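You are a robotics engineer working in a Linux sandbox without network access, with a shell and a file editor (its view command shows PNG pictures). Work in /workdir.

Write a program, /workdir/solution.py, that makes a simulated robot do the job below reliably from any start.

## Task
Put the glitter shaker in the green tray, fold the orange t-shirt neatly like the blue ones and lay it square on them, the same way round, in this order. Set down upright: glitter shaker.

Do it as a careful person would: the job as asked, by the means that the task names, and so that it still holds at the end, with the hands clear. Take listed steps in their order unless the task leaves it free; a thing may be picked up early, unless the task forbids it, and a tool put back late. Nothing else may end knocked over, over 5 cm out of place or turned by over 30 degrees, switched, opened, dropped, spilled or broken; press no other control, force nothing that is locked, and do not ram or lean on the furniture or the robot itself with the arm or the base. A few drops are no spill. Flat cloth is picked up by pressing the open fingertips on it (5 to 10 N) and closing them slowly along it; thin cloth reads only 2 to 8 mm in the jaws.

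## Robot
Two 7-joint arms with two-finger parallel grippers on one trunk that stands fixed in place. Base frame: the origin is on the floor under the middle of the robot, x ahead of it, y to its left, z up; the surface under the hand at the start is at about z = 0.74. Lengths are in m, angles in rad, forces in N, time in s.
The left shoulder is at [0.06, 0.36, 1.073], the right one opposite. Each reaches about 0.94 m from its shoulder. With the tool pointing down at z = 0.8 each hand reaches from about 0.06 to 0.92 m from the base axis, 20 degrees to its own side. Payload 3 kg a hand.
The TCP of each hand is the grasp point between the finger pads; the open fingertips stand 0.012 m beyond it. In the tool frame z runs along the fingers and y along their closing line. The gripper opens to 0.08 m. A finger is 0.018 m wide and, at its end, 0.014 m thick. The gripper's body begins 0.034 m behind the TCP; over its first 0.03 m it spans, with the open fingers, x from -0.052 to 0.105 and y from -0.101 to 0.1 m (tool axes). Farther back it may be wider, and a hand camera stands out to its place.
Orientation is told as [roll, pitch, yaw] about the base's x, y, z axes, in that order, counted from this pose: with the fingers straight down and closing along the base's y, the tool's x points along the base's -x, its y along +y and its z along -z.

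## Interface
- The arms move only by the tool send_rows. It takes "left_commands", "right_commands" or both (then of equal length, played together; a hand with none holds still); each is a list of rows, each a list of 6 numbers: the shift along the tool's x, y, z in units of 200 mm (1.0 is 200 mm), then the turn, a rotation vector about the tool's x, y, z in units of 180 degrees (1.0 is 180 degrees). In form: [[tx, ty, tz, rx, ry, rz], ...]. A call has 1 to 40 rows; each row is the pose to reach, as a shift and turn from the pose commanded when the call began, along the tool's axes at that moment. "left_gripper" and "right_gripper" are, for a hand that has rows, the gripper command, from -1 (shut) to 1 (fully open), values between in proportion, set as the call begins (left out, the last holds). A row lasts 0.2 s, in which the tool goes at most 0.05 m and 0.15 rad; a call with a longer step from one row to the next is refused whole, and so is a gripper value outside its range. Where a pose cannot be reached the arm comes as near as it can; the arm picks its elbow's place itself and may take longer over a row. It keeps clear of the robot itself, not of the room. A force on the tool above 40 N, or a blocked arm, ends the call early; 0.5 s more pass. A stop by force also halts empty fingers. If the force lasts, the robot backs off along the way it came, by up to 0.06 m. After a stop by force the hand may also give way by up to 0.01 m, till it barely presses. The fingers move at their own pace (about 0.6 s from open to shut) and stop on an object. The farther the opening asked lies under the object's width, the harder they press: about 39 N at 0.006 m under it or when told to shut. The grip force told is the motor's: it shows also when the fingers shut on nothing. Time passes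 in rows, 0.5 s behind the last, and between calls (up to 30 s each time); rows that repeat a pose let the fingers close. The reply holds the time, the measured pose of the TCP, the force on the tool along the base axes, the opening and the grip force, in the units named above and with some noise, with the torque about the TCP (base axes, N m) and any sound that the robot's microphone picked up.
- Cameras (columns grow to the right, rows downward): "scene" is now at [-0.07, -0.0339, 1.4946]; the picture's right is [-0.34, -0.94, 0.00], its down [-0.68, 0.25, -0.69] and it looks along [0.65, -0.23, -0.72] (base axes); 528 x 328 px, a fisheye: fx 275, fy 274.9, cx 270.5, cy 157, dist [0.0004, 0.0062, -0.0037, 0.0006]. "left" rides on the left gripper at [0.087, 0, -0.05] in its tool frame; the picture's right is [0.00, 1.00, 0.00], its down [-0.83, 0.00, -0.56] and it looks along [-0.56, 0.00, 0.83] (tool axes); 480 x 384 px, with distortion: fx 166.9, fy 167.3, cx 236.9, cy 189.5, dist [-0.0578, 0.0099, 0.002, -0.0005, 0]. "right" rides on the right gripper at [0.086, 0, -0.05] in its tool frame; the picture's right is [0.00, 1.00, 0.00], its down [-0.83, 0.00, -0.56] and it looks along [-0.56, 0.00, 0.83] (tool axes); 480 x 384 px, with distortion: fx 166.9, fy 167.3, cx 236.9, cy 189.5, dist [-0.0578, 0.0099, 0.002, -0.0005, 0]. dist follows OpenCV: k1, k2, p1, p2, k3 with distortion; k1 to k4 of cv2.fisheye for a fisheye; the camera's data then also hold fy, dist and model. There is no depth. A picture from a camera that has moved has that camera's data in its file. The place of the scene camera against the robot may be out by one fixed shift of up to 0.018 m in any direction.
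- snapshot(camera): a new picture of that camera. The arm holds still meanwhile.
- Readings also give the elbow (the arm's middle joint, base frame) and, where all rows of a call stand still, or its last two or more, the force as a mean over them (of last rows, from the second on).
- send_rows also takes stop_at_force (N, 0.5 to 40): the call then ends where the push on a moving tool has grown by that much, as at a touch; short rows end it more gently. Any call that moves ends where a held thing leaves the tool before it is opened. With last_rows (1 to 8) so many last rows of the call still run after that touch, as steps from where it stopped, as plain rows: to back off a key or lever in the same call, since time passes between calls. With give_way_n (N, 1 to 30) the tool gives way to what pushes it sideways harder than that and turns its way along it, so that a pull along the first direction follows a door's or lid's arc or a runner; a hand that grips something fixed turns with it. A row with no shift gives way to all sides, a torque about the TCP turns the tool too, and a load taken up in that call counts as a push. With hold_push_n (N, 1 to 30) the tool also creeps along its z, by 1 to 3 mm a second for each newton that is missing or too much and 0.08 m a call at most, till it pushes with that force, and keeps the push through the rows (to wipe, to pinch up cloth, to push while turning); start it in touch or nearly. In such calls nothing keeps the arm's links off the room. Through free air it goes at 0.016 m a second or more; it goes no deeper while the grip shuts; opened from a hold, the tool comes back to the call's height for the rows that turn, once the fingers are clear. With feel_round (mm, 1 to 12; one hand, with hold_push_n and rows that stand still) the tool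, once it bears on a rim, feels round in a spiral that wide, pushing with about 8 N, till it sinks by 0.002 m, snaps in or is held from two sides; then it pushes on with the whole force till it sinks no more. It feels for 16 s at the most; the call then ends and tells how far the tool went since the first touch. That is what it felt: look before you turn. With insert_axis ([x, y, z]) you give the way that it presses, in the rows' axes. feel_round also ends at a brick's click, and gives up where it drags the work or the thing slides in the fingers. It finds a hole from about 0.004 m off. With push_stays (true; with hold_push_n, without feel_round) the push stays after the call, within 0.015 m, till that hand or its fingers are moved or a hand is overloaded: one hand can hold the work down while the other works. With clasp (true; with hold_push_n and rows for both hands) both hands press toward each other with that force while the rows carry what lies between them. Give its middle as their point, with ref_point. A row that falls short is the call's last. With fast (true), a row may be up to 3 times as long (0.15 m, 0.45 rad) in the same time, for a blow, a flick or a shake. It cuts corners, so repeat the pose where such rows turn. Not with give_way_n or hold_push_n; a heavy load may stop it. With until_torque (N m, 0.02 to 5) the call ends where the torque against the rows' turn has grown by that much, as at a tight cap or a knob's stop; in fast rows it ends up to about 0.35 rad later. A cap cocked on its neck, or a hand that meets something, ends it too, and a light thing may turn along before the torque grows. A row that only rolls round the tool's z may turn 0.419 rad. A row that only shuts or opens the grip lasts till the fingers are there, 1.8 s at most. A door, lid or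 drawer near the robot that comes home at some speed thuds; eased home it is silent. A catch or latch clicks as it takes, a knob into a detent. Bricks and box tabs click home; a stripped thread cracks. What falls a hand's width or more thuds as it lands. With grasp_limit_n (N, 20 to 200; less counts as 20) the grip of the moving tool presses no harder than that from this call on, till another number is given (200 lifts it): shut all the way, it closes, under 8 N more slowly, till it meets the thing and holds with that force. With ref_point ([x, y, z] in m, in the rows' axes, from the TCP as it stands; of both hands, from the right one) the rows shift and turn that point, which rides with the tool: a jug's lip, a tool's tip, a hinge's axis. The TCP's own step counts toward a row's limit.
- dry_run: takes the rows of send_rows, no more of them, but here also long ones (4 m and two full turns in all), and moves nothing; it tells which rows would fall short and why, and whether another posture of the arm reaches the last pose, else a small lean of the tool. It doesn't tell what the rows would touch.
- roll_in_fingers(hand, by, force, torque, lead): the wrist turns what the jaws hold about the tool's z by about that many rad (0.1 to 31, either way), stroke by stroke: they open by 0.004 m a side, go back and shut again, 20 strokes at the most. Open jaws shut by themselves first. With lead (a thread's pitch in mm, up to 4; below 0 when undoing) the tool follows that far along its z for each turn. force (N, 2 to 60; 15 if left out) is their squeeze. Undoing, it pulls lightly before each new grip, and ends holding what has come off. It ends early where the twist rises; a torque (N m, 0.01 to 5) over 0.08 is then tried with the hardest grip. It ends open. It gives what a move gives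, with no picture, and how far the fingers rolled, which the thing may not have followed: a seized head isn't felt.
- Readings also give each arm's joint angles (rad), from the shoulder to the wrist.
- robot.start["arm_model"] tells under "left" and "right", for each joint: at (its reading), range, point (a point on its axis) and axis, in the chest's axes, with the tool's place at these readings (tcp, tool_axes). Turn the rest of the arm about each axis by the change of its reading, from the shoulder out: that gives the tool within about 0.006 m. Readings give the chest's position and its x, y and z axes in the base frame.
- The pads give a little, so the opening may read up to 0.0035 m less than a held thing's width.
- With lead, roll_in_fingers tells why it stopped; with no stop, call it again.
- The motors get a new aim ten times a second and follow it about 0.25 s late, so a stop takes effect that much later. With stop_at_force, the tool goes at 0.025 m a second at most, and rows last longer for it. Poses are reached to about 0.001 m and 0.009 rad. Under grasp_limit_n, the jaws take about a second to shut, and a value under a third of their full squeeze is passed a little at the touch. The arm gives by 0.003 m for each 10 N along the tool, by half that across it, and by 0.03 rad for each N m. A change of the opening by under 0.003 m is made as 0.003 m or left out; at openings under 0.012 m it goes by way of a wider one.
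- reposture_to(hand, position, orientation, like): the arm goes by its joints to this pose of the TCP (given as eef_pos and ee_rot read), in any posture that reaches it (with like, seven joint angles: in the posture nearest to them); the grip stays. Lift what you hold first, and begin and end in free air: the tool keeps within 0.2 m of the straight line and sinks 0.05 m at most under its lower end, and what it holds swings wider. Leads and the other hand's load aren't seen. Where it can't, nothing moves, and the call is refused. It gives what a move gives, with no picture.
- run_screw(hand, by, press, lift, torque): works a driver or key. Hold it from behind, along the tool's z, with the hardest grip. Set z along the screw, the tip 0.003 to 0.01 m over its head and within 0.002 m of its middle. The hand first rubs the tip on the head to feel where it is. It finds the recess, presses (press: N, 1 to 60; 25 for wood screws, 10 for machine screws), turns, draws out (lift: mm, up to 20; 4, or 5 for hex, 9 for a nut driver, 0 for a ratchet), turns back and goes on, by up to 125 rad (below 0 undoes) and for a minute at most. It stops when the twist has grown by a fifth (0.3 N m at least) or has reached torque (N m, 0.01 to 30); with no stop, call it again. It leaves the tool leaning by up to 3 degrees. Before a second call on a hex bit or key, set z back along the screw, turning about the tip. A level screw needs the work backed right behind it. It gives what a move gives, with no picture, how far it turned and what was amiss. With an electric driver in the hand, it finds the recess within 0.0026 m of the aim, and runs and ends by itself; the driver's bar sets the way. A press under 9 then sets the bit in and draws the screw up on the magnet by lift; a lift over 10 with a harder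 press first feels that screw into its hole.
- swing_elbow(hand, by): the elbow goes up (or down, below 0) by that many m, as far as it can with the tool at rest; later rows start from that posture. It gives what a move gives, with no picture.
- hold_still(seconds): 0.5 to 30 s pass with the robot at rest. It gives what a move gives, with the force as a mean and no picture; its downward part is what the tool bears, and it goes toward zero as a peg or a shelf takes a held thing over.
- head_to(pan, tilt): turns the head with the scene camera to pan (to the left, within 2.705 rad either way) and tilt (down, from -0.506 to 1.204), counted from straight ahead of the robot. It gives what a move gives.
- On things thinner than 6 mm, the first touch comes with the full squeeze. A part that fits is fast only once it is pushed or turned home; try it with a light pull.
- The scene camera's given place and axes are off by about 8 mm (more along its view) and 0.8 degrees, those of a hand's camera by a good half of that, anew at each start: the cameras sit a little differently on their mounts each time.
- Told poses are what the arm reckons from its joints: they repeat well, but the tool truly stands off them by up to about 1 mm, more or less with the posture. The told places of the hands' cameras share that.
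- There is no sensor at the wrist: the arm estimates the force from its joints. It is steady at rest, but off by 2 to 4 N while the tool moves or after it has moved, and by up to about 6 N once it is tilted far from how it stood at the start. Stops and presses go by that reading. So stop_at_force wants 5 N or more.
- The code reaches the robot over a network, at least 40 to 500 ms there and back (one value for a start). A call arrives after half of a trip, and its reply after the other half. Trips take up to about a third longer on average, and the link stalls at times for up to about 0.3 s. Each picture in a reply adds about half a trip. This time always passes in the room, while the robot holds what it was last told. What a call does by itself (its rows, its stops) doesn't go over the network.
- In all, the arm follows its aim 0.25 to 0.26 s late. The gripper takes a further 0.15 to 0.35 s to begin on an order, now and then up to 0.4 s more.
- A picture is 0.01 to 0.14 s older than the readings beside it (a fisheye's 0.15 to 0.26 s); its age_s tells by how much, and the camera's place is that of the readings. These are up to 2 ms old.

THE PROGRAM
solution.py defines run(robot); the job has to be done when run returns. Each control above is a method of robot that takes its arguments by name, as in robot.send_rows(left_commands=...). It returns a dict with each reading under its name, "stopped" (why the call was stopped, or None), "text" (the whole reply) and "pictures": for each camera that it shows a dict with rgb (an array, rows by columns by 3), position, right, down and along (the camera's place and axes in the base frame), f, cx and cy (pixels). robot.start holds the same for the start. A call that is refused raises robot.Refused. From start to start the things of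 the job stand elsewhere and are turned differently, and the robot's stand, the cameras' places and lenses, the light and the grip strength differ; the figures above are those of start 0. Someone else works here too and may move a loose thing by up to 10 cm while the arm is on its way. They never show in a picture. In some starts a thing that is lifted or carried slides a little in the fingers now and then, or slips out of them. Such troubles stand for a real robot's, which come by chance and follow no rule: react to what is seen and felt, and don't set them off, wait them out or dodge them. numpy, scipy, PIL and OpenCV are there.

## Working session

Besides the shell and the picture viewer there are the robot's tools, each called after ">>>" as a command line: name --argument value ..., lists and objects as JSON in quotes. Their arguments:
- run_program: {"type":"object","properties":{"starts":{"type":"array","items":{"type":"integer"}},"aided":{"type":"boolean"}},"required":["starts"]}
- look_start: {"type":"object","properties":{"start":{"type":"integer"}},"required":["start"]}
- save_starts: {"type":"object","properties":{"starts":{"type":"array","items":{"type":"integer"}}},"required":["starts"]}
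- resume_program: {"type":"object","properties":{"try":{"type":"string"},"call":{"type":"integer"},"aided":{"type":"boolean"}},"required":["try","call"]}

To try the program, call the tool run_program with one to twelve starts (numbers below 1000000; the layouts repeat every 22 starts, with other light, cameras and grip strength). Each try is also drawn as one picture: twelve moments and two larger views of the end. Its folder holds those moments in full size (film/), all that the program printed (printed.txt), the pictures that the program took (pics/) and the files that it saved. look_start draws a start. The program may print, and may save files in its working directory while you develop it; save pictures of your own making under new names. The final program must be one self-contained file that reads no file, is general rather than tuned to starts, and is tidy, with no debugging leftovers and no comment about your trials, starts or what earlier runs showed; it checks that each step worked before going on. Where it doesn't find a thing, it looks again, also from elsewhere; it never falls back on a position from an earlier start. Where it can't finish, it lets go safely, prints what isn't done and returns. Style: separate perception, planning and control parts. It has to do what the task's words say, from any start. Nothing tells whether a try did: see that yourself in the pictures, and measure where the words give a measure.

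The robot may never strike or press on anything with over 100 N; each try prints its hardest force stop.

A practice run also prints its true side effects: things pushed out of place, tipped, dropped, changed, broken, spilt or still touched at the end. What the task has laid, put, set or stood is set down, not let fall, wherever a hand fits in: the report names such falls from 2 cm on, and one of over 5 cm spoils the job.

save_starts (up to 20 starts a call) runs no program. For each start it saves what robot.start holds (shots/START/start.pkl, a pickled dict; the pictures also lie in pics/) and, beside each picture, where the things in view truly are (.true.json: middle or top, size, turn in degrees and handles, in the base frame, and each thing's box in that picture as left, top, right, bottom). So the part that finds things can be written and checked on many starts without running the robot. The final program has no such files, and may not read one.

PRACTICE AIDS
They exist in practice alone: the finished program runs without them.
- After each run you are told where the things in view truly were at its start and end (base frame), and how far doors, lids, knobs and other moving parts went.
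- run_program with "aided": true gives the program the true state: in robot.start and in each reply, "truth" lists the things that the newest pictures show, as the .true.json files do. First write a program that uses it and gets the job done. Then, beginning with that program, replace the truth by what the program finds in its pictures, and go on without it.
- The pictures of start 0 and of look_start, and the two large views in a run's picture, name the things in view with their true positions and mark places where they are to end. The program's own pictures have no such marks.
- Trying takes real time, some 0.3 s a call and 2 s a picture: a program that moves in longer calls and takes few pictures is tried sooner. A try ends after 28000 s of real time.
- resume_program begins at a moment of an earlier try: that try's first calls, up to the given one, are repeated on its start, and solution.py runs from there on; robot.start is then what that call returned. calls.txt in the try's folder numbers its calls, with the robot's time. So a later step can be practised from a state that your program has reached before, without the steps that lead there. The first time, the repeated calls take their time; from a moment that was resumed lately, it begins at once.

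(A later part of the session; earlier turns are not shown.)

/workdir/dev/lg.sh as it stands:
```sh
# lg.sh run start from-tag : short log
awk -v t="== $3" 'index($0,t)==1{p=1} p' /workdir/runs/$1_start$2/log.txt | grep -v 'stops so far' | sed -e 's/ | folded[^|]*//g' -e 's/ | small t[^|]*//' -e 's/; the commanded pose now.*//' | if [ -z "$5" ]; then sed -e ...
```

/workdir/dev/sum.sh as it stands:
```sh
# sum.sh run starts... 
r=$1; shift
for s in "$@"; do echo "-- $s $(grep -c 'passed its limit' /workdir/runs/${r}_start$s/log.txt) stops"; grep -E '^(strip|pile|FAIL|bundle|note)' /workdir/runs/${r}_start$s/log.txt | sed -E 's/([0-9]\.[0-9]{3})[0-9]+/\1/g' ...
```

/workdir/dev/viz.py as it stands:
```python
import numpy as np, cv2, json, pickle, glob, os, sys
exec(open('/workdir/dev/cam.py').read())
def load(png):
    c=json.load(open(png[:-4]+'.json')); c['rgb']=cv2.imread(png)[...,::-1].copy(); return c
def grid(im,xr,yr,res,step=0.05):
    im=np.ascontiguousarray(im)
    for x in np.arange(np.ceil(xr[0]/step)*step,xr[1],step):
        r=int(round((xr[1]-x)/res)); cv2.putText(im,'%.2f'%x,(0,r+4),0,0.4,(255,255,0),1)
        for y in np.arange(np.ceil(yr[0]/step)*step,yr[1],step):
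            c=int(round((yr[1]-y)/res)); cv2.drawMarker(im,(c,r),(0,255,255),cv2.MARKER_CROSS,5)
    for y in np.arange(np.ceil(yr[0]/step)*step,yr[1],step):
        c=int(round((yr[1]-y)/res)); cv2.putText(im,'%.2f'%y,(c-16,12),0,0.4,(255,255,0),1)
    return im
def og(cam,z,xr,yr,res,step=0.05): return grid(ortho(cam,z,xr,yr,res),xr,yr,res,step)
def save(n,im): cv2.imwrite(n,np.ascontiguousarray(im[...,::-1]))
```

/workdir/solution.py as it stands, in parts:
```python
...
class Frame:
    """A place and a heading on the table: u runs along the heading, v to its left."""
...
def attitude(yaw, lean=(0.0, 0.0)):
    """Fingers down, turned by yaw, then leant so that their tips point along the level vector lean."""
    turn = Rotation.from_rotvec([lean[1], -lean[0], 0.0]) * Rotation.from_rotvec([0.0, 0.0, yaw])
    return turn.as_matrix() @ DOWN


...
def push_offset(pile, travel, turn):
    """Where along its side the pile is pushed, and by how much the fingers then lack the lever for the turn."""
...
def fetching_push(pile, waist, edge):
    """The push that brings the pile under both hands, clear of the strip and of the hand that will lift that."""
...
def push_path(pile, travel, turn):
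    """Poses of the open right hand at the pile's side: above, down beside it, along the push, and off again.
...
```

>>> run_program --starts '[0,1,2,3,4,5,6,7,8,9,10,11]' --aided true

```text
start 0: the program ran to its end; ended at 257 s after 122 calls; force stops 0; side effects: none; picture: runs/056_start0/film.png
truly, at the start (base frame, m): glitter shaker middle [0.706, -0.282, 0.766], turned 119.0 degrees; green tray top [0.74, 0.353, 0.744], turned -93.0 degrees; orange t-shirt middle [0.704, 0.06, 0.75], its own corners (two of the hem, then the upper outer ends) [[0.644, 0.157, 0.767], [0.622, 0.117, 0.742], [0.71, 0.245, 0.758], [0.664, -0.209, 0.741]], the middle of its top edge [0.67, -0.019, 0.772], 42% lying open; small tray middle [0.74, 0.353, 0.752], turned -93.0 degrees
truly, at the end (base frame, m): glitter shaker middle [0.74, 0.354, 0.77], turned 168.0 degrees; green tray top [0.74, 0.353, 0.744], turned -93.0 degrees; orange t-shirt middle [0.715, -0.489, 0.796], its own corners (two of the hem, then the upper outer ends) [[0.809, -0.476, 0.787], [0.793, -0.549, 0.791], [0.757, -0.533, 0.79], [0.781, -0.485, 0.792]], the middle of its top edge [0.833, -0.5, 0.784], 27% lying open; folded blue t-shirt middle [0.721, -0.489, 0.771], turned -93.0 degrees; folded blue t-shirt middle [0.73, -0.499, 0.75], turned -96.0 degrees; small tray middle [0.74, 0.353, 0.752], turned -93.0 degrees; glue bottle middle [1.01, -0.65, 0.827], turned -75.0 degrees
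DONE

start 1: the program ran to its end; ended at 266 s after 113 calls; force stops 0; side effects: none; picture: runs/056_start1/film.png
truly, at the start (base frame, m): glitter shaker middle [0.626, -0.147, 0.766], turned 40.0 degrees; green tray top [0.696, 0.459, 0.744], turned -90.0 degrees; orange t-shirt middle [0.681, 0.139, 0.75], its own corners (two of the hem, then the upper outer ends) [[0.613, 0.23, 0.767], [0.594, 0.188, 0.742], [0.671, 0.324, 0.757], [0.665, -0.133, 0.741]], the middle of its top edge [0.654, 0.058, 0.772], 42% lying open; folded blue t-shirt middle [0.697, -0.363, 0.771], turned -82.0 degrees; folded blue t-shirt middle [0.711, -0.364, 0.75], turned -85.0 degrees; small tray middle [0.696, 0.459, 0.752], turned -90.0 degrees
truly, at the end (base frame, m): glitter shaker middle [0.69, 0.456, 0.77], turned 11.0 degrees; green tray top [0.696, 0.459, 0.744], turned -90.0 degrees; orange t-shirt middle [0.687, -0.362, 0.797], its own corners (two of the hem, then the upper outer ends) [[0.78, -0.349, 0.793], [0.77, -0.396, 0.788], [0.752, -0.432, 0.785], [0.748, -0.357, 0.795]], the middle of its top edge [0.799, -0.353, 0.783], 25% lying open; folded blue t-shirt middle [0.696, -0.361, 0.771], turned -87.0 degrees; folded blue t-shirt middle [0.707, -0.364, 0.75], turned -89.0 degrees; small tray middle [0.696, 0.459, 0.752], turned -90.0 degrees; glue bottle middle [1.01, -0.55, 0.827], turned -75.0 degrees
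DONE

start 2: the program ran to its end; ended at 255 s after 115 calls; force stops 0; side effects: none; picture: runs/056_start2/film.png
truly, at the start (base frame, m): glitter shaker middle [0.601, -0.095, 0.766], turned 126.0 degrees; green tray top [0.816, 0.404, 0.744], turned -93.0 degrees; orange t-shirt middle [0.703, 0.163, 0.75], its own corners (two of the hem, then the upper outer ends) [[0.64, 0.257, 0.767], [0.619, 0.216, 0.742], [0.704, 0.347, 0.758], [0.672, -0.108, 0.741]], the middle of its top edge [0.672, 0.083, 0.772], 42% lying open; folded blue t-shirt middle [0.715, -0.383, 0.771], turned -82.0 degrees; small tray middle [0.816, 0.404, 0.752], turned -93.0 degrees; folded blue t-shirt middle [0.728, -0.383, 0.75], turned -84.0 degrees
truly, at the end (base frame, m): glitter shaker middle [0.805, 0.403, 0.77], turned 126.0 degrees; green tray top [0.816, 0.404, 0.744], turned -93.0 degrees; orange t-shirt middle [0.711, -0.372, 0.795], its own corners (two of the hem, then the upper outer ends) [[0.791, -0.311, 0.784], [0.801, -0.425, 0.786], [0.741, -0.354, 0.795], [0.791, -0.304, 0.787]], the middle of its top edge [0.837, -0.376, 0.774], 30% lying open; folded blue t-shirt middle [0.71, -0.378, 0.771], turned -86.0 degrees; folded blue t-shirt middle [0.723, -0.379, 0.75], turned -89.0 degrees; small tray middle [0.816, 0.404, 0.752], turned -93.0 degrees; glue bottle middle [1.01, -0.55, 0.827], turned -75.0 degrees
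DONE

start 3: the program ran to its end; ended at 299 s after 136 calls; force stops 2, the hardest at 40 N; side effects: none; picture: runs/056_start3/film.png
truly, at the start (base frame, m): glitter shaker middle [0.651, -0.239, 0.766], turned -115.0 degrees; green tray top [0.706, 0.353, 0.744], turned -100.0 degrees; orange t-shirt middle [0.744, 0.058, 0.75], its own corners (two of the hem, then the upper outer ends) [[0.685, 0.155, 0.767], [0.662, 0.115, 0.742], [0.752, 0.243, 0.758], [0.703, -0.211, 0.741]], the middle of its top edge [0.71, -0.021, 0.772], 42% lying open; small tray middle [0.706, 0.353, 0.752], turned -100.0 degrees; folded blue t-shirt middle [0.81, -0.46, 0.771], turned -93.0 degrees
truly, at the end (base frame, m): glitter shaker middle [0.702, 0.351, 0.77], turned -128.0 degrees; green tray top [0.706, 0.353, 0.744], turned -100.0 degrees; orange t-shirt middle [0.798, -0.476, 0.794], its own corners (two of the hem, then the upper outer ends) [[0.887, -0.468, 0.792], [0.874, -0.566, 0.792], [0.864, -0.497, 0.796], [0.873, -0.45, 0.804]], the middle of its top edge [0.909, -0.52, 0.783], 28% lying open; folded blue t-shirt middle [0.803, -0.465, 0.771], turned -107.0 degrees; folded blue t-shirt middle [0.819, -0.474, 0.75], turned -106.0 degrees; small tray middle [0.706, 0.353, 0.752], turned -100.0 degrees; glue bottle middle [1.01, -0.65, 0.827], turned -75.0 degrees
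DONE

start 4: the program ran to its end; ended at 266 s after 117 calls; force stops 0; side effects: none; picture: runs/056_start4/film.png
truly, at the start (base frame, m): glitter shaker middle [0.614, -0.151, 0.766], turned -164.0 degrees; green tray top [0.773, 0.347, 0.744], turned -77.0 degrees; orange t-shirt middle [0.79, 0.103, 0.75], its own corners (two of the hem, then the upper outer ends) [[0.739, 0.204, 0.767], [0.713, 0.166, 0.742], [0.813, 0.286, 0.758], [0.728, -0.162, 0.741]], the middle of its top edge [0.75, 0.027, 0.772], 42% lying open; folded blue t-shirt middle [0.77, -0.452, 0.771], turned -61.0 degrees; small tray middle [0.773, 0.347, 0.752], turned -77.0 degrees; folded blue t-shirt middle [0.782, -0.453, 0.75], turned -64.0 degrees
truly, at the end (base frame, m): glitter shaker middle [0.771, 0.345, 0.77], turned -165.0 degrees; green tray top [0.773, 0.347, 0.744], turned -77.0 degrees; orange t-shirt middle [0.766, -0.448, 0.794], its own corners (two of the hem, then the upper outer ends) [[0.824, -0.377, 0.79], [0.858, -0.438, 0.789], [0.845, -0.418, 0.794], [0.812, -0.401, 0.79]], the middle of its top edge [0.882, -0.4, 0.783], 29% lying open; folded blue t-shirt middle [0.768, -0.447, 0.771], turned -66.0 degrees; folded blue t-shirt middle [0.779, -0.447, 0.75], turned -68.0 degrees; small tray middle [0.773, 0.347, 0.752], turned -77.0 degrees; glue bottle middle [1.01, -0.6, 0.827], turned -75.0 degrees
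DONE

start 5: the program ran to its end; ended at 293 s after 126 calls; force stops 0; side effects: none; picture: runs/056_start5/film.png
truly, at the start (base frame, m): glitter shaker middle [0.62, -0.21, 0.766], turned -159.0 degrees; green tray top [0.716, 0.352, 0.744], turned -115.0 degrees; orange t-shirt middle [0.713, 0.041, 0.75], its own corners (two of the hem, then the upper outer ends) [[0.647, 0.133, 0.767], [0.627, 0.091, 0.742], [0.706, 0.226, 0.758], [0.694, -0.231, 0.741]], the middle of its top edge [0.686, -0.04, 0.772], 42% lying open; small tray middle [0.716, 0.352, 0.752], turned -115.0 degrees; folded blue t-shirt middle [0.832, -0.44, 0.771], turned -86.0 degrees; folded blue t-shirt middle [0.844, -0.445, 0.75], turned -89.0 degrees
truly, at the end (base frame, m): glitter shaker middle [0.716, 0.352, 0.77], turned -159.0 degrees; green tray top [0.716, 0.352, 0.744], turned -115.0 degrees; orange t-shirt middle [0.814, -0.429, 0.794], its own corners (two of the hem, then the upper outer ends) [[0.918, -0.414, 0.786], [0.911, -0.503, 0.788], [0.861, -0.472, 0.786], [0.87, -0.429, 0.788]], the middle of its top edge [0.924, -0.439, 0.783], 28% lying open; folded blue t-shirt middle [0.822, -0.432, 0.771], turned -97.0 degrees; folded blue t-shirt middle [0.831, -0.438, 0.75], turned -97.0 degrees; small tray middle [0.716, 0.352, 0.752], turned -115.0 degrees; glue bottle middle [1.06, -0.65, 0.827], turned -75.0 degrees
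DONE

start 6: the program ran to its end; ended at 289 s after 123 calls; force stops 0; side effects: none; picture: runs/056_start6/film.png
truly, at the start (base frame, m): glitter shaker middle [0.662, -0.22, 0.766], turned 36.0 degrees; green tray top [0.736, 0.392, 0.744], turned -91.0 degrees; orange t-shirt middle [0.785, 0.103, 0.75], its own corners (two of the hem, then the upper outer ends) [[0.719, 0.195, 0.767], [0.7, 0.154, 0.742], [0.779, 0.288, 0.758], [0.765, -0.169, 0.741]], the middle of its top edge [0.758, 0.022, 0.772], 42% lying open; small tray middle [0.736, 0.392, 0.752], turned -91.0 degrees
truly, at the end (base frame, m): glitter shaker middle [0.73, 0.393, 0.77], turned 36.0 degrees; green tray top [0.736, 0.392, 0.744], turned -91.0 degrees; orange t-shirt middle [0.712, -0.433, 0.797], its own corners (two of the hem, then the upper outer ends) [[0.804, -0.448, 0.788], [0.779, -0.489, 0.79], [0.758, -0.47, 0.796], [0.773, -0.408, 0.79]], the middle of its top edge [0.83, -0.457, 0.786], 26% lying open; folded blue t-shirt middle [0.72, -0.435, 0.771], turned -103.0 degrees; folded blue t-shirt middle [0.727, -0.446, 0.75], turned -106.0 degrees; small tray middle [0.736, 0.392, 0.752], turned -91.0 degrees; glue bottle middle [1.01, -0.6, 0.827], turned -75.0 degrees
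DONE

start 7: the program ran to its end; ended at 317 s after 123 calls; force stops 0; side effects: none; picture: runs/056_start7/film.png
truly, at the start (base frame, m): glitter shaker middle [0.628, -0.2, 0.766], turned -127.0 degrees; green tray top [0.749, 0.37, 0.744], turned -69.0 degrees; orange t-shirt middle [0.815, 0.041, 0.75], its own corners (two of the hem, then the upper outer ends) [[0.745, 0.131, 0.767], [0.727, 0.089, 0.742], [0.802, 0.226, 0.758], [0.804, -0.231, 0.741]], the middle of its top edge [0.79, -0.041, 0.772], 42% lying open; small tray middle [0.749, 0.37, 0.752], turned -69.0 degrees; folded blue t-shirt middle [0.714, -0.446, 0.771], turned -91.0 degrees; folded blue t-shirt middle [0.724, -0.455, 0.75], turned -94.0 degrees
truly, at the end (base frame, m): glitter shaker middle [0.749, 0.366, 0.77], turned -110.0 degrees; green tray top [0.749, 0.37, 0.744], turned -69.0 degrees; orange t-shirt middle [0.712, -0.442, 0.794], its own corners (two of the hem, then the upper outer ends) [[0.793, -0.421, 0.789], [0.79, -0.491, 0.791], [0.779, -0.422, 0.803], [0.779, -0.382, 0.796]], the middle of its top edge [0.836, -0.453, 0.772], 28% lying open; folded blue t-shirt middle [0.711, -0.443, 0.771], turned -97.0 degrees; folded blue t-shirt middle [0.718, -0.456, 0.75], turned -100.0 degrees; small tray middle [0.749, 0.37, 0.752], turned -69.0 degrees; glue bottle middle [1.01, -0.65, 0.827], turned -75.0 degrees
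DONE

start 8: the program ran to its end; ended at 252 s after 114 calls; force stops 0; side effects: none; picture: runs/056_start8/film.png
truly, at the start (base frame, m): glitter shaker middle [0.596, -0.227, 0.766], turned -88.0 degrees; green tray top [0.737, 0.363, 0.744], turned -104.0 degrees; orange t-shirt middle [0.788, 0.057, 0.75], its own corners (two of the hem, then the upper outer ends) [[0.714, 0.143, 0.767], [0.698, 0.1, 0.742], [0.766, 0.24, 0.758], [0.79, -0.216, 0.741]], the middle of its top edge [0.767, -0.026, 0.772], 42% lying open; small tray middle [0.737, 0.363, 0.752], turned -104.0 degrees; folded blue t-shirt middle [0.677, -0.481, 0.771], turned -78.0 degrees; folded blue t-shirt middle [0.691, -0.48, 0.75], turned -81.0 degrees
truly, at the end (base frame, m): glitter shaker middle [0.731, 0.361, 0.77], turned -69.0 degrees; green tray top [0.737, 0.363, 0.744], turned -104.0 degrees; orange t-shirt middle [0.674, -0.469, 0.796], its own corners (two of the hem, then the upper outer ends) [[0.759, -0.399, 0.785], [0.768, -0.521, 0.788], [0.736, -0.468, 0.795], [0.73, -0.437, 0.788]], the middle of its top edge [0.79, -0.453, 0.783], 28% lying open; folded blue t-shirt middle [0.679, -0.475, 0.771], turned -82.0 degrees; folded blue t-shirt middle [0.692, -0.472, 0.75], turned -84.0 degrees; small tray middle [0.737, 0.363, 0.752], turned -104.0 degrees; glue bottle middle [1.01, -0.65, 0.827], turned -75.0 degrees
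DONE

start 9: the program ran to its end; ended at 263 s after 122 calls; force stops 0; side effects: none; picture: runs/056_start9/film.png
truly, at the start (base frame, m): glitter shaker middle [0.795, -0.336, 0.766], turned 140.0 degrees; green tray top [0.691, 0.269, 0.744], turned -60.0 degrees; orange t-shirt middle [0.772, -0.007, 0.75], its own corners (two of the hem, then the upper outer ends) [[0.705, 0.084, 0.767], [0.686, 0.043, 0.742], [0.764, 0.178, 0.758], [0.754, -0.279, 0.741]], the middle of its top edge [0.745, -0.088, 0.772], 42% lying open; small tray middle [0.691, 0.269, 0.752], turned -60.0 degrees; folded blue t-shirt middle [0.768, -0.55, 0.771], turned -63.0 degrees
truly, at the end (base frame, m): glitter shaker middle [0.687, 0.273, 0.77], turned 169.0 degrees; green tray top [0.692, 0.269, 0.744], turned -60.0 degrees; orange t-shirt middle [0.764, -0.547, 0.794], its own corners (two of the hem, then the upper outer ends) [[0.824, -0.465, 0.784], [0.861, -0.563, 0.786], [0.811, -0.516, 0.785], [0.812, -0.481, 0.793]], the middle of its top edge [0.882, -0.497, 0.769], 30% lying open; folded blue t-shirt middle [0.764, -0.546, 0.771], turned -68.0 degrees; folded blue t-shirt middle [0.776, -0.545, 0.75], turned -70.0 degrees; small tray middle [0.692, 0.269, 0.752], turned -60.0 degrees; glue bottle middle [1.06, -0.7, 0.827], turned -75.0 degrees
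DONE

start 10: the program ran to its end; ended at 267 s after 122 calls; force stops 0; side effects: none; picture: runs/056_start10/film.png
truly, at the start (base frame, m): glitter shaker middle [0.734, -0.351, 0.766], turned 2.0 degrees; green tray top [0.616, 0.283, 0.744], turned -90.0 degrees; orange t-shirt middle [0.725, -0.001, 0.75], its own corners (two of the hem, then the upper outer ends) [[0.665, 0.096, 0.767], [0.643, 0.056, 0.742], [0.732, 0.184, 0.758], [0.685, -0.27, 0.741]], the middle of its top edge [0.691, -0.08, 0.772], 42% lying open; small tray middle [0.616, 0.283, 0.752], turned -90.0 degrees
truly, at the end (base frame, m): glitter shaker middle [0.613, 0.284, 0.77], turned 30.0 degrees; green tray top [0.616, 0.283, 0.744], turned -90.0 degrees; orange t-shirt middle [0.792, -0.509, 0.796], its own corners (two of the hem, then the upper outer ends) [[0.885, -0.461, 0.785], [0.876, -0.569, 0.788], [0.825, -0.575, 0.79], [0.857, -0.493, 0.787]], the middle of its top edge [0.916, -0.518, 0.78], 28% lying open; folded blue t-shirt middle [0.795, -0.512, 0.771], turned -93.0 degrees; folded blue t-shirt middle [0.804, -0.52, 0.75], turned -95.0 degrees; small tray middle [0.616, 0.283, 0.752], turned -90.0 degrees; glue bottle middle [1.01, -0.7, 0.827], turned -75.0 degrees
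DONE

start 11: the program ran to its end; ended at 273 s after 124 calls; force stops 0; side effects: none; picture: runs/056_start11/film.png
truly, at the start (base frame, m): glitter shaker middle [0.636, -0.3, 0.766], turned 109.0 degrees; green tray top [0.789, 0.354, 0.744], turned -108.0 degrees; orange t-shirt middle [0.71, 0.067, 0.75], its own corners (two of the hem, then the upper outer ends) [[0.64, 0.157, 0.767], [0.622, 0.115, 0.742], [0.697, 0.252, 0.758], [0.699, -0.205, 0.741]], the middle of its top edge [0.685, -0.015, 0.772], 42% lying open; small tray middle [0.789, 0.354, 0.752], turned -108.0 degrees; folded blue t-shirt middle [0.676, -0.474, 0.771], turned -82.0 degrees; folded blue t-shirt middle [0.69, -0.475, 0.75], turned -84.0 degrees
truly, at the end (base frame, m): glitter shaker middle [0.786, 0.353, 0.77], turned 108.0 degrees; green tray top [0.789, 0.354, 0.744], turned -108.0 degrees; orange t-shirt middle [0.669, -0.47, 0.794], its own corners (two of the hem, then the upper outer ends) [[0.753, -0.442, 0.791], [0.747, -0.531, 0.788], [0.734, -0.473, 0.784], [0.731, -0.436, 0.794]], the middle of its top edge [0.797, -0.455, 0.777], 29% lying open; folded blue t-shirt middle [0.675, -0.471, 0.771], turned -85.0 degrees; folded blue t-shirt middle [0.688, -0.472, 0.75], turned -87.0 degrees; small tray middle [0.789, 0.354, 0.752], turned -108.0 degrees
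DONE
```

```bash
cd /workdir; bash dev/sum.sh 056 0 1 2 3 4 5 6 7 8 9 10 11 | grep -v '^pile'; cat dev/fin.py; python3 dev/fin.py 056 0,1,2,3,4,5,6,7,8,9,10,11 l0r 4 0.0009
```

```text
-- 0 0 stops
strip [0.624 0.268] -87.645 0.195
strip [0.590 0.202] -42.095 0.197
strip waist [0.645 0.077] 2.875 0.190
bundle [[113, 105], [-118, 85], [-116, -90], [105, -98]] neck [112, -4] top 0.824 home [-48, 230] 29
bundle [[-108, 93], [-116, -91], [104, -99], [115, 105]] neck [112, -5] top 0.825 home [4, 5] -1
-- 1 0 stops
strip [0.625 0.253] -88.319 0.200
strip [0.583 0.238 ] -41.478 0.201
strip waist [0.645 0.075] 2.738 0.177
bundle [[98, 109], [-115, 95], [-115, -82], [95, -96]] neck [104, 5] top 0.819 home [-25, 117] 17
bundle [[99, 107], [-114, 95], [-117, -82], [94, -98]] neck [103, 3] top 0.82 home [0, 5] -3
-- 2 0 stops
strip [0.629 0.263] -90.133 0.195
strip [0.586  0.242] -42.523 0.195
strip waist [0.645 0.084] 1.577 0.190
bundle [[119, 122], [-110, 92], [-111, -91], [113, -109]] neck [126, -7] top 0.818 home [-39, 145] 18
bundle [[120, 122], [-110, 93], [-111, -91], [115, -107]] neck [127, -7] top 0.818 home [-4, 8] -3
-- 3 2 stops
strip [0.630 0.263] -89.751 0.193
strip [0.591  0.174] -42.371 0.196
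strip waist [0.645 0.092] 0.418 0.194
bundle [[122, 94], [-106, 97], [-116, -90], [95, -125]] neck [118, -9] top 0.816 home [-62, 278] 45
bundle [[-106, 92], [-121, -97], [91, -136], [124, 82]] neck [117, -22] top 0.815 home [-2, -1] -13
-- 4 0 stops
strip [0.620 0.253] -88.162 0.191
strip [0.587  0.225] -41.624 0.191
strip waist [0.645 0.080] 2.484 0.191
bundle [[119, 104], [-116, 89], [-109, -90], [100, -125]] neck [122, -5] top 0.816 home [-103, 175] 6
bundle [[113, 112], [-118, 87], [-106, -92], [104, -124]] neck [123, -3] top 0.816 home [0, 4] -5
-- 5 0 stops
strip [0.652 0.264] -89.419 0.205
strip [0.637 0.144] -41.875 0.205
strip waist [0.645 0.078] 2.608 0.198
bundle [[100, 120], [-118, 101], [-116, -84], [103, -87]] neck [101, 11] top 0.817 home [-71, 234] 40
bundle [[-119, 98], [-117, -87], [101, -93], [102, 115]] neck [102, 5] top 0.817 home [-1, 3] -9
-- 6 0 stops
strip [0.628 0.260] -90.649 0.192
strip [0.589 0.239] -43.136 0.192
strip waist [0.645  0.085] 3.301 0.182
bundle [[117, 93], [-116, 83], [-111, -89], [103, -94]] neck [113, 3] top 0.824 home [-30, 207] 43
bundle [[-117, 84], [-112, -89], [104, -93], [116, 93]] neck [112, 3] top 0.824 home [-2, 5] 4
-- 7 0 stops
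strip [0.629 0.254] -89.884 0.195
strip [0.589 0.224] -41.524 0.196
strip waist [0.645 0.082] 0.577 0.193
bundle [[118, 113], [-109, 96], [-105, -94], [125, -104]] neck [126, 6] top 0.816 home [-36, 208] 26
bundle [[-109, 95], [-105, -95], [125, -105], [118, 112]] neck [125, 5] top 0.816 home [-5, 6] -5
-- 8 0 stops
strip [0.619 0.256] -89.742 0.192
strip [0.585 0.205] -42.637 0.192
strip waist [0.645 0.078] 1.991 0.186
bundle [[108, 113], [-115, 94], [-111, -90], [110, -99]] neck [113, 6] top 0.821 home [-52, 230] 5
bundle [[110, 113], [-115, 94], [-111, -89], [111, -98]] neck [113, 6] top 0.821 home [0, 8] -3
-- 9 0 stops
strip [0.629 0.172] -91.068 0.173
strip [0.631 0.033] -43.299 0.208
strip waist [0.662 0.049] 1.835 0.193
bundle [[121, 111], [-110, 95], [-112, -94], [118, -115]] neck [127, 1] top 0.816 home [-132, 243] 6
bundle [[122, 112], [-109, 96], [-112, -94], [118, -114]] neck [128, 1] top 0.816 home [-3, 5] -5
-- 10 0 stops
strip [0.609 0.204] -88.405 0.182
strip [0.588 0.088 ] -41.811 0.184
strip waist [0.657 0.051] 2.614 0.183
bundle [[119, 100], [-114, 85], [-116, -84], [108, -97]] neck [121, -1] top 0.818 home [-85, 246] 38
bundle [[-114, 85], [-116, -83], [110, -95], [120, 101]] neck [121, 0] top 0.818 home [-4, 3] -5
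-- 11 0 stops
strip [0.630 0.254 ] -89.251 0.197
strip [0.585 0.240] -42.158 0.198
strip waist [0.645 0.078] 3.434 0.187
bundle [[122, 106], [-116, 94], [-119, -85], [102, -118]] neck [122, 6] top 0.819 home [-44, 221] 8
bundle [[123, 107], [-114, 94], [-119, -85], [103, -118]] neck [123, 5] top 0.819 home [0, 6] -3
exec(open('/workdir/dev/viz.py').read())
ims=[]; run,starts,names=sys.argv[1:4]; cols=int(sys.argv[4]); res=float(sys.argv[5]) if len(sys.argv)>5 else 0.0012
for s in starts.split(','):
  P=pickle.load(open('/workdir/runs/%s_start%s/pics.pkl'%(run,s),'rb'))
  for n in names.split(','):
    N=int(0.33/res)
    if n not in P: ims.append(np.zeros((N,N,3),np.uint8)); continue
    c=P[n]; o,a=c['pile']; big=np.ascontiguousarray(ortho(c,0.79,(o[0]-0.25,o[0]+0.25),(o[1]-0.25,o[1]+0.25),res)); m=big.shape[0]/2
    im=cv2.warpAffine(big,cv2.getRotationMatrix2D((m,m),-np.degrees(a),1),big.shape[:2]); k=int(m-N/2); im=np.clip(im[k:k+N,k:k+N]*1.4,0,255).astype(np.uint8).copy()
    h=N//2; cv2.rectangle(im,(h-int(0.1075/res),h-int(0.122/res)),(h+int(0.1075/res),h+int(0.122/res)),(0,255,255),1)
    cv2.putText(im,s+' '+n,(4,16),0,0.55,(255,255,255),2); ims.append(im)
while len(ims)%cols: ims.append(np.zeros_like(ims[0]))
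save('/workdir/tmp/b.png',np.vstack([np.hstack(ims[i:i+cols]) for i in range(0,len(ims),cols)]))
```

View /workdir/tmp/b.png

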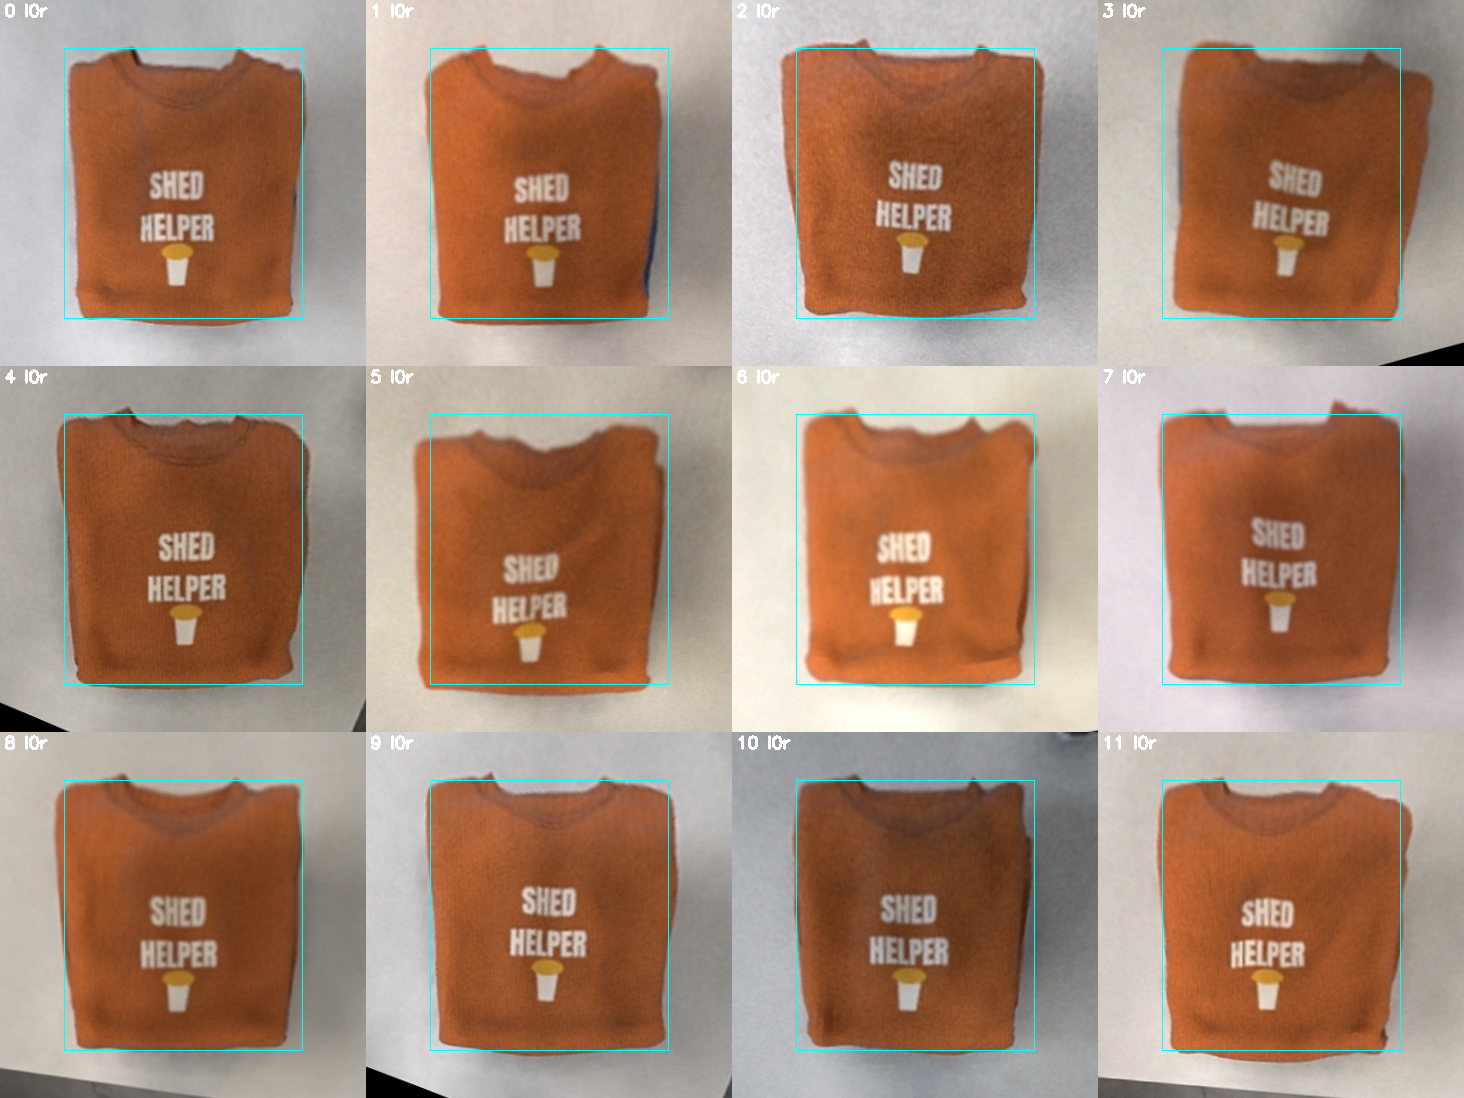

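```bash
cd /workdir; grep -n -B4 -A3 'passed its limit' runs/056_start3/log.txt | cut -c1-210 | grep -v 'stops so far'; bash dev/sum.sh 056 0 1 2 3 4 5 6 7 8 9 10 11 | grep -E '^(pile|--)'; grep -c 'approached as far' runs/056_start*/log.txt
```

```text
114-  102 PIC h0r glitter [0.702, 0.351, 0.77] -128.0 0 | shirt ABCD [[0.505, 0.117, 0.663], [0.512, 0.049, 0.657], [0.781, 0.131, 0.752], [0.776, 0.219, 0.745]] N [0.875, 0.092, 0.742] | folded  [0.81, -0.46, 
115-  103 t203 n14 r[0.8278, -0.6138, 0.8249] F[0.0, -0.7, 0.8] w0.08
116-  104 t206 n6 r[0.8268, -0.6134, 0.7641] F[-0.1, -2.3, 0.0] w0.08
117-  105 t209 n27 r[0.8519, -0.4893, 0.7667] F[-0.4, -0.7, 2.5] w0.08
118:  >> stopped in row 12 (right hand): the force on the tool passed its limit at 40 N (the readings are from after the stop); the commanded pose is now the measured one
119-  106 t210 n4 r[0.8504, -0.5151, 0.8859] F[-0.1, 0.3, -0.5] w0.08
120-  107 t214 n13 r[0.7364, -0.4647, 1.0302] F[1.3, 0.3, 1.1] w0.08
121-  108 PIC h1r glitter [0.702, 0.351, 0.77] -128.0 0 | shirt ABCD [[0.505, 0.117, 0.663], [0.512, 0.049, 0.657], [0.781, 0.131, 0.752], [0.776, 0.219, 0.745]] N [0.875, 0.092, 0.742] | folded  [0.811, -0.378
122-pile [ 0.80506677 -0.46413062] -4 goal [ 0.80506677 -0.46413062] -4 is [ 0.8085748  -0.38292292] 5 1.0727758884341714
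123-  109 t218 n15 r[0.8551, -0.5272, 0.8262] F[-0.2, -2.0, -0.3] w0.08
124-  110 t221 n6 r[0.855, -0.527, 0.7661] F[-0.7, -0.7, 0.0] w0.08
125-  111 t225 n19 r[0.8534, -0.3291, 0.7699] F[-0.9, 0.2, 4.1] w0.08
126:  >> stopped in row 17 (right hand): the force on the tool passed its limit at 40 N (the readings are from after the stop); the commanded pose is now the measured one
127-  112 t226 n4 r[0.856, -0.3551, 0.889] F[-0.6, 0.6, -1.4] w0.08
128-  113 t230 n16 r[0.74, -0.3831, 1.0297] F[0.1, -0.1, -0.2] w0.08
129-  114 PIC h2r glitter [0.702, 0.351, 0.77] -128.0 0 | shirt ABCD [[0.505, 0.117, 0.663], [0.512, 0.049, 0.657], [0.781, 0.131, 0.752], [0.776, 0.219, 0.745]] N [0.875, 0.092, 0.742] | folded  [0.778, -0.234
-- 0 0 stops
pile [ 0.716 -0.494] -2 goal [ 0.670 -0.265] 25 is [ 0.666  -0.266] 27 0.836
-- 1 0 stops
pile [ 0.696  -0.366] 6 goal [ 0.668 -0.253] 22 is [ 0.670 -0.249] 24 0.838
-- 2 0 stops
pile [ 0.714 -0.385] 7 goal [ 0.676 -0.242] 23 is [ 0.674 -0.242] 25 0.835
-- 3 2 stops
pile [ 0.805 -0.464] -4 goal [ 0.805 -0.464] -4 is [ 0.808  -0.382] 5 1.072
pile [ 0.805 -0.464] -4 goal [ 0.808  -0.382] 5 is [ 0.779 -0.242] 20 0.932
pile [ 0.805 -0.464] -4 goal [ 0.751  -0.189] 36 is [ 0.744 -0.185] 40 0.828
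-- 4 0 stops
pile [ 0.768 -0.451] 29 goal [ 0.668  -0.273] 29 is [ 0.664 -0.274] 35 0.822
-- 5 0 stops
pile [ 0.823 -0.435] 2 goal [ 0.744 -0.207 ] 36 is [ 0.745 -0.194] 41 0.830
-- 6 0 stops
pile [ 0.721  -0.439] -17 goal [ 0.701 -0.234] 29 is [ 0.693 -0.234] 26 0.842
-- 7 0 stops
pile [ 0.715 -0.448] -2 goal [ 0.678 -0.241] 22 is [ 0.681 -0.242] 24 0.842
-- 8 0 stops
pile [ 0.679 -0.483] 11 goal [ 0.633 -0.251] 11 is [ 0.626  -0.254] 16 0.826
-- 9 0 stops
pile [ 0.766 -0.551] 27 goal [ 0.642 -0.304] 27 is [ 0.635 -0.308] 33 0.826
-- 10 0 stops
pile [ 0.799 -0.514] 2 goal [ 0.712   -0.265] 36 is [ 0.713 -0.268 ] 40 0.846
-- 11 0 stops
pile [ 0.674 -0.477] 8 goal [ 0.636 -0.252] 11 is [ 0.630 -0.258] 16 0.830
runs/056_start0/log.txt:0
runs/056_start1/log.txt:0
runs/056_start10/log.txt:0
runs/056_start11/log.txt:0
runs/056_start2/log.txt:0
runs/056_start3/log.txt:0
runs/056_start4/log.txt:0
runs/056_start5/log.txt:2
runs/056_start6/log.txt:0
runs/056_start7/log.txt:0
runs/056_start8/log.txt:0
runs/056_start9/log.txt:0
```

```bash
cd /workdir; W=170 bash dev/lg.sh 056 3 h 60
```

```text
== h call 99 real 1065
  100 t197 n8 l[0.5802, 0.3992, 1.0202] F[0.7, -0.3, -0.2] w0.0304
  101 t199 n6 r[0.6786, -0.4609, 1.0292] F[0.9, -0.5, 0.1] w0.03
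  102 PIC h0r
  103 t203 n14 r[0.8278, -0.6138, 0.8249] F[0.0, -0.7, 0.8] w0.08
  104 t206 n6 r[0.8268, -0.6134, 0.7641] F[-0.1, -2.3, 0.0] w0.08
  105 t209 n27 r[0.8519, -0.4893, 0.7667] F[-0.4, -0.7, 2.5] w0.08
  >> stopped in row 12 (right hand): the force on the tool passed its limit at 40 N (the readings are from after the stop); the commanded pose is now the measured one
  106 t210 n4 r[0.8504, -0.5151, 0.8859] F[-0.1, 0.3, -0.5] w0.08
  107 t214 n13 r[0.7364, -0.4647, 1.0302] F[1.3, 0.3, 1.1] w0.08
  108 PIC h1r
pile [ 0.80506677 -0.46413062] -4 goal [ 0.80506677 -0.46413062] -4 is [ 0.8085748  -0.38292292] 5 1.0727758884341714
  109 t218 n15 r[0.8551, -0.5272, 0.8262] F[-0.2, -2.0, -0.3] w0.08
  110 t221 n6 r[0.855, -0.527, 0.7661] F[-0.7, -0.7, 0.0] w0.08
  111 t225 n19 r[0.8534, -0.3291, 0.7699] F[-0.9, 0.2, 4.1] w0.08
  >> stopped in row 17 (right hand): the force on the tool passed its limit at 40 N (the readings are from after the stop); the commanded pose is now the measured one
  112 t226 n4 r[0.856, -0.3551, 0.889] F[-0.6, 0.6, -1.4] w0.08
  113 t230 n16 r[0.74, -0.3831, 1.0297] F[0.1, -0.1, -0.2] w0.08
  114 PIC h2r
pile [ 0.80506677 -0.46413062] -4 goal [ 0.8085748  -0.38292292] 5 is [ 0.77925315 -0.24217904] 20 0.932870599829787
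  115 t234 n17 r[0.8703, -0.3669, 0.8258] F[-0.3, 0.1, 1.0] w0.08
  116 t237 n6 r[0.8694, -0.3668, 0.7648] F[1.7, -0.2, 0.4] w0.08
  117 t240 n11 r[0.854, -0.2608, 0.7608] F[0.1, 0.4, 1.2] w0.08
  118 t242 n4 r[0.8685, -0.2811, 0.8819] F[-0.4, -0.8, 1.5] w0.08
  119 t246 n17 r[0.6827, -0.1897, 1.0302] F[-0.1, 0.1, 1.3] w0.08
  120 PIC h3r
pile [ 0.80506677 -0.46413062] -4 goal [ 0.7510647  -0.18941926] 36 is [ 0.74485335 -0.18599133] 40 0.8287755504299007
== i call 120 real 1122
  121 t252 n24 l[0.6445, 0.1498, 0.8448] F[0.0, -0.1, 0.4] w0.0554 r[0.6475, 0.0338, 0.8443] F[-0.9, 1.5, 0.6] w0.055
  122 t254 n6 l[0.6449, 0.1497, 0.7579] F[-1.0, 0.4, 5.0] w0.0554 r[0.6482, 0.0346, 0.7574] F[-1.1, 0.0, 5.7] w0.055
  123 t259 n1 l[0.6449, 0.1494, 0.7582] F[0.0, 1.1, 5.2] w0.009 r[0.6479, 0.0348, 0.7582] F[-0.5, 2.1, 5.1] w0.0082
  124 t261 n2 l[0.6444, 0.1491, 0.7696] F[0.4, -0.1, -0.4] w0.0086 r[0.6473, 0.0344, 0.7688] F[0.1, 2.2, -0.6] w0.0047
  125 t266 n20 l[0.7903, -0.072, 1.0517] F[2.5, -2.0, -1.4] w0.0055 r[0.8679, -0.1596, 1.0499] F[-2.0, 1.7, 1.4] w0.0043
  126 t270 n18 l[0.6323, -0.2047, 0.8065] F[3.5, 0.9, 4.2] w0.0055 r[0.7092, -0.2924, 0.8064] F[0.7, 3.4, 7.0] w0.0043
  127 t272 n1 l[0.6328, -0.2048, 0.8077] F[-0.2, -0.4, 0.4] w0.0304 r[0.7092, -0.2931, 0.8077] F[-1.7, 0.9, 0.4] w0.0304
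  128 t274 n4 l[0.6198, -0.2134, 0.8939] F[1.2, -0.6, -2.0] w0.0304 r[0.6967, -0.302, 0.8936] F[-0.2, 0.8, 1.6] w0.0304
== j call 128 real 1300
  129 t281 n31 l[0.5791, 0.4002, 1.0199] F[-0.8, 0.9, -0.1] w0.0304 r[0.7268, -0.1859, 1.0201] F[-1.6, 1.1, 0.4] w0.08
  130 PIC j0r
bundle [[122, 94], [-106, 97], [-116, -90], [95, -125]] neck [118, -9] top 0.816 home [-62, 278] 45
== k call 130 real 1307
  131 t286 n20 r[0.6734, -0.0555, 0.817] F[-1.1, -0.6, 0.9] w0.08
  132 t289 n6 r[0.6733, -0.0553, 0.7565] F[-0.5, -1.6, 0.8] w0.08
  133 t294 n26 r[0.864, -0.3607, 0.7695] F[-1.1, -0.7, 0.3] w0.08
  134 t296 n4 r[0.8714, -0.3361, 0.8885] F[0.3, -1.7, -0.3] w0.08
== l call 134 real 1368
  135 t299 n12 l[0.5794, 0.4004, 1.0195] F[-0.8, 0.2, 0.3] w0.0304 r[0.7869, -0.4658, 1.0204] F[0.0, 0.7, 0.7] w0.08
  136 PIC l0r
bundle [[-106, 92], [-121, -97], [91, -136], [124, 82]] neck [117, -22] top 0.815 home [-2, -1] -13
DONE real 1372
```

```bash
cd /workdir; cat > tmp/q.py <<'P'
exec(open('/workdir/solution.py').read())
st=pickle.load(open('/workdir/runs/056_start3/states.pkl','rb'))['h']['job']
waist=Frame(*st['waist'][1:]); edge=st['edge']
np.set_printoptions(precision=3,suppress=True)
for pile in (Frame([0.805,-0.464],np.radians(-4)),Frame([0.8086,-0.383],np.radians(5))):
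    tr,tu=fetching_push(pile,waist,edge); print(tr,tu,push_offset(pile,tr,tu))
    a,b,c=push_path(pile,tr,tu)
    for s in c:
        p=s['right']; R=attitude(p.yaw,p.lean)
        print(p.place,round(p.yaw,2),p.lean,'corner z',[round((p.place+R@[x,y,-0.034])[2],3) for x in(-0.052,0.105) for y in (-0.1,0.1)])
P
python3 tmp/q.py; grep -n -A12 '^10[45] ' runs/056_start3/calls.txt | cut -c1-200 | head -8; ls runs/056_start3 runs/056_start3/film; cat dev/kin.py | head -60
```

```text
0.276 0.6600000000000017 (np.float64(0.035430443461546224), 0.0)
[ 0.832 -0.583  0.764] 1.5 [ 0.101 -0.029] corner z [np.float64(0.807), np.float64(0.786), np.float64(0.81), np.float64(0.79)]
[ 0.843 -0.546  0.764] 1.58 [ 0.107 -0.025] corner z [np.float64(0.807), np.float64(0.786), np.float64(0.811), np.float64(0.79)]
[ 0.851 -0.508  0.764] 1.67 [ 0.103 -0.019] corner z [np.float64(0.806), np.float64(0.786), np.float64(0.811), np.float64(0.79)]
[ 0.855 -0.47   0.763] 1.75 [ 0.094 -0.013] corner z [np.float64(0.804), np.float64(0.786), np.float64(0.809), np.float64(0.791)]
[ 0.856 -0.431  0.762] 1.83 [ 0.08  -0.007] corner z [np.float64(0.802), np.float64(0.787), np.float64(0.807), np.float64(0.792)]
[ 0.854 -0.393  0.761] 1.91 [ 0.055 -0.002] corner z [np.float64(0.799), np.float64(0.789), np.float64(0.802), np.float64(0.792)]
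[ 0.849 -0.354  0.759] 2.0 [0.025 0.   ] corner z [np.float64(0.795), np.float64(0.79), np.float64(0.797), np.float64(0.792)]
[ 0.841 -0.317  0.758] 2.08 [0. 0.] corner z [np.float64(0.792), np.float64(0.792), np.float64(0.792), np.float64(0.792)]
[ 0.83  -0.28   0.758] 2.16 [0. 0.] corner z [np.float64(0.792), np.float64(0.792), np.float64(0.792), np.float64(0.792)]
0.204 0.5100000000000016 (np.float64(0.033476338343392364), 0.0)
[ 0.852 -0.497  0.764] 1.66 [ 0.103 -0.018] corner z [np.float64(0.806), np.float64(0.786), np.float64(0.81), np.float64(0.79)]
[ 0.856 -0.468  0.763] 1.72 [ 0.099 -0.013] corner z [np.float64(0.805), np.float64(0.786), np.float64(0.81), np.float64(0.791)]
[ 0.859 -0.44   0.763] 1.79 [ 0.095 -0.009] corner z [np.float64(0.804), np.float64(0.786), np.float64(0.809), np.float64(0.791)]
[ 0.859 -0.411  0.763] 1.85 [ 0.085 -0.005] corner z [np.float64(0.803), np.float64(0.787), np.float64(0.807), np.float64(0.791)]
[ 0.858 -0.383  0.762] 1.91 [ 0.07  -0.002] corner z [np.float64(0.801), np.float64(0.788), np.float64(0.805), np.float64(0.792)]
[ 0.855 -0.354  0.761] 1.98 [0.055 0.   ] corner z [np.float64(0.799), np.float64(0.789), np.float64(0.802), np.float64(0.792)]
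[ 0.85  -0.326  0.76 ] 2.04 [0.03  0.001] corner z [np.float64(0.796), np.float64(0.79), np.float64(0.798), np.float64(0.792)]
[ 0.843 -0.298  0.758] 2.1 [0.005 0.   ] corner z [np.float64(0.793), np.float64(0.792), np.float64(0.793), np.float64(0.792)]
[ 0.834 -0.271  0.758] 2.17 [0. 0.] corner z [np.float64(0.792), np.float64(0.792), np.float64(0.792), np.float64(0.792)]
104:104 206.0 s send_rows
105:105 209.0 s send_rows
106-106 210.4 s send_rows
107-107 213.5 s send_rows
108-108 213.6 s snapshot
109-109 217.8 s send_rows
110-110 220.8 s send_rows
111-111 224.6 s send_rows
runs/056_start3:
calls.txt
film
film.png
log.txt
pics
pics.pkl
printed.txt
solution.py
states.pkl

runs/056_start3/film:
00_0s.png
01_19s.png
02_47s.png
03_66s.png
04_90s.png
05_105s.png
06_114s.png
07_146s.png
08_175s.png
09_209s.png
10_266s.png
11_299s.png
import numpy as np, pickle
from scipy.spatial.transform import Rotation as Rot
from scipy.optimize import least_squares
R0 = np.diag([-1.0, 1.0, -1.0])
class Kin:
    def __init__(s, start, h):
        m=start['arm_model'][h]
        s.at=np.array(m['at']); s.rng=np.array(m['range']); s.pt=np.array(m['point']); s.ax=np.array(m['axis'])
        s.ax/=np.linalg.norm(s.ax,axis=1)[:,None]
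        s.tcp=np.array(m['tcp']); s.Q=np.array(m['tool_axes']).T
        s.ch=np.array(start['chest position'])
    def fk(s,q,all=False):
        R=np.eye(3); t=np.zeros(3); pts=[]
        for i in range(7):
            pts.append(R@s.pt[i]+t+s.ch)
            Ri=Rot.from_rotvec(s.ax[i]*(q[i]-s.at[i])).as_matrix()
            t=t+R@(s.pt[i]-Ri@s.pt[i]); R=R@Ri
        if all: return R@s.tcp+t+s.ch, R@s.Q, pts
        return R@s.tcp+t+s.ch, R@s.Q
    def ik(s,p,Q,q0=None):
        q0=s.at if q0 is None else q0
        def f(q):
            a,B=s.fk(q)
            return np.r_[(a-p)*10, Rot.from_matrix(B@Q.T).as_rotvec()*3,(q-q0)*0.003]
        r=least_squares(f,np.clip(q0,s.rng[:,0]+1e-3,s.rng[:,1]-1e-3),bounds=(s.rng[:,0],s.rng[:,1]))
        a,B=s.fk(r.x)
        return r.x, np.linalg.norm(a-p), Rot.from_matrix(B@Q.T).magnitude()
```

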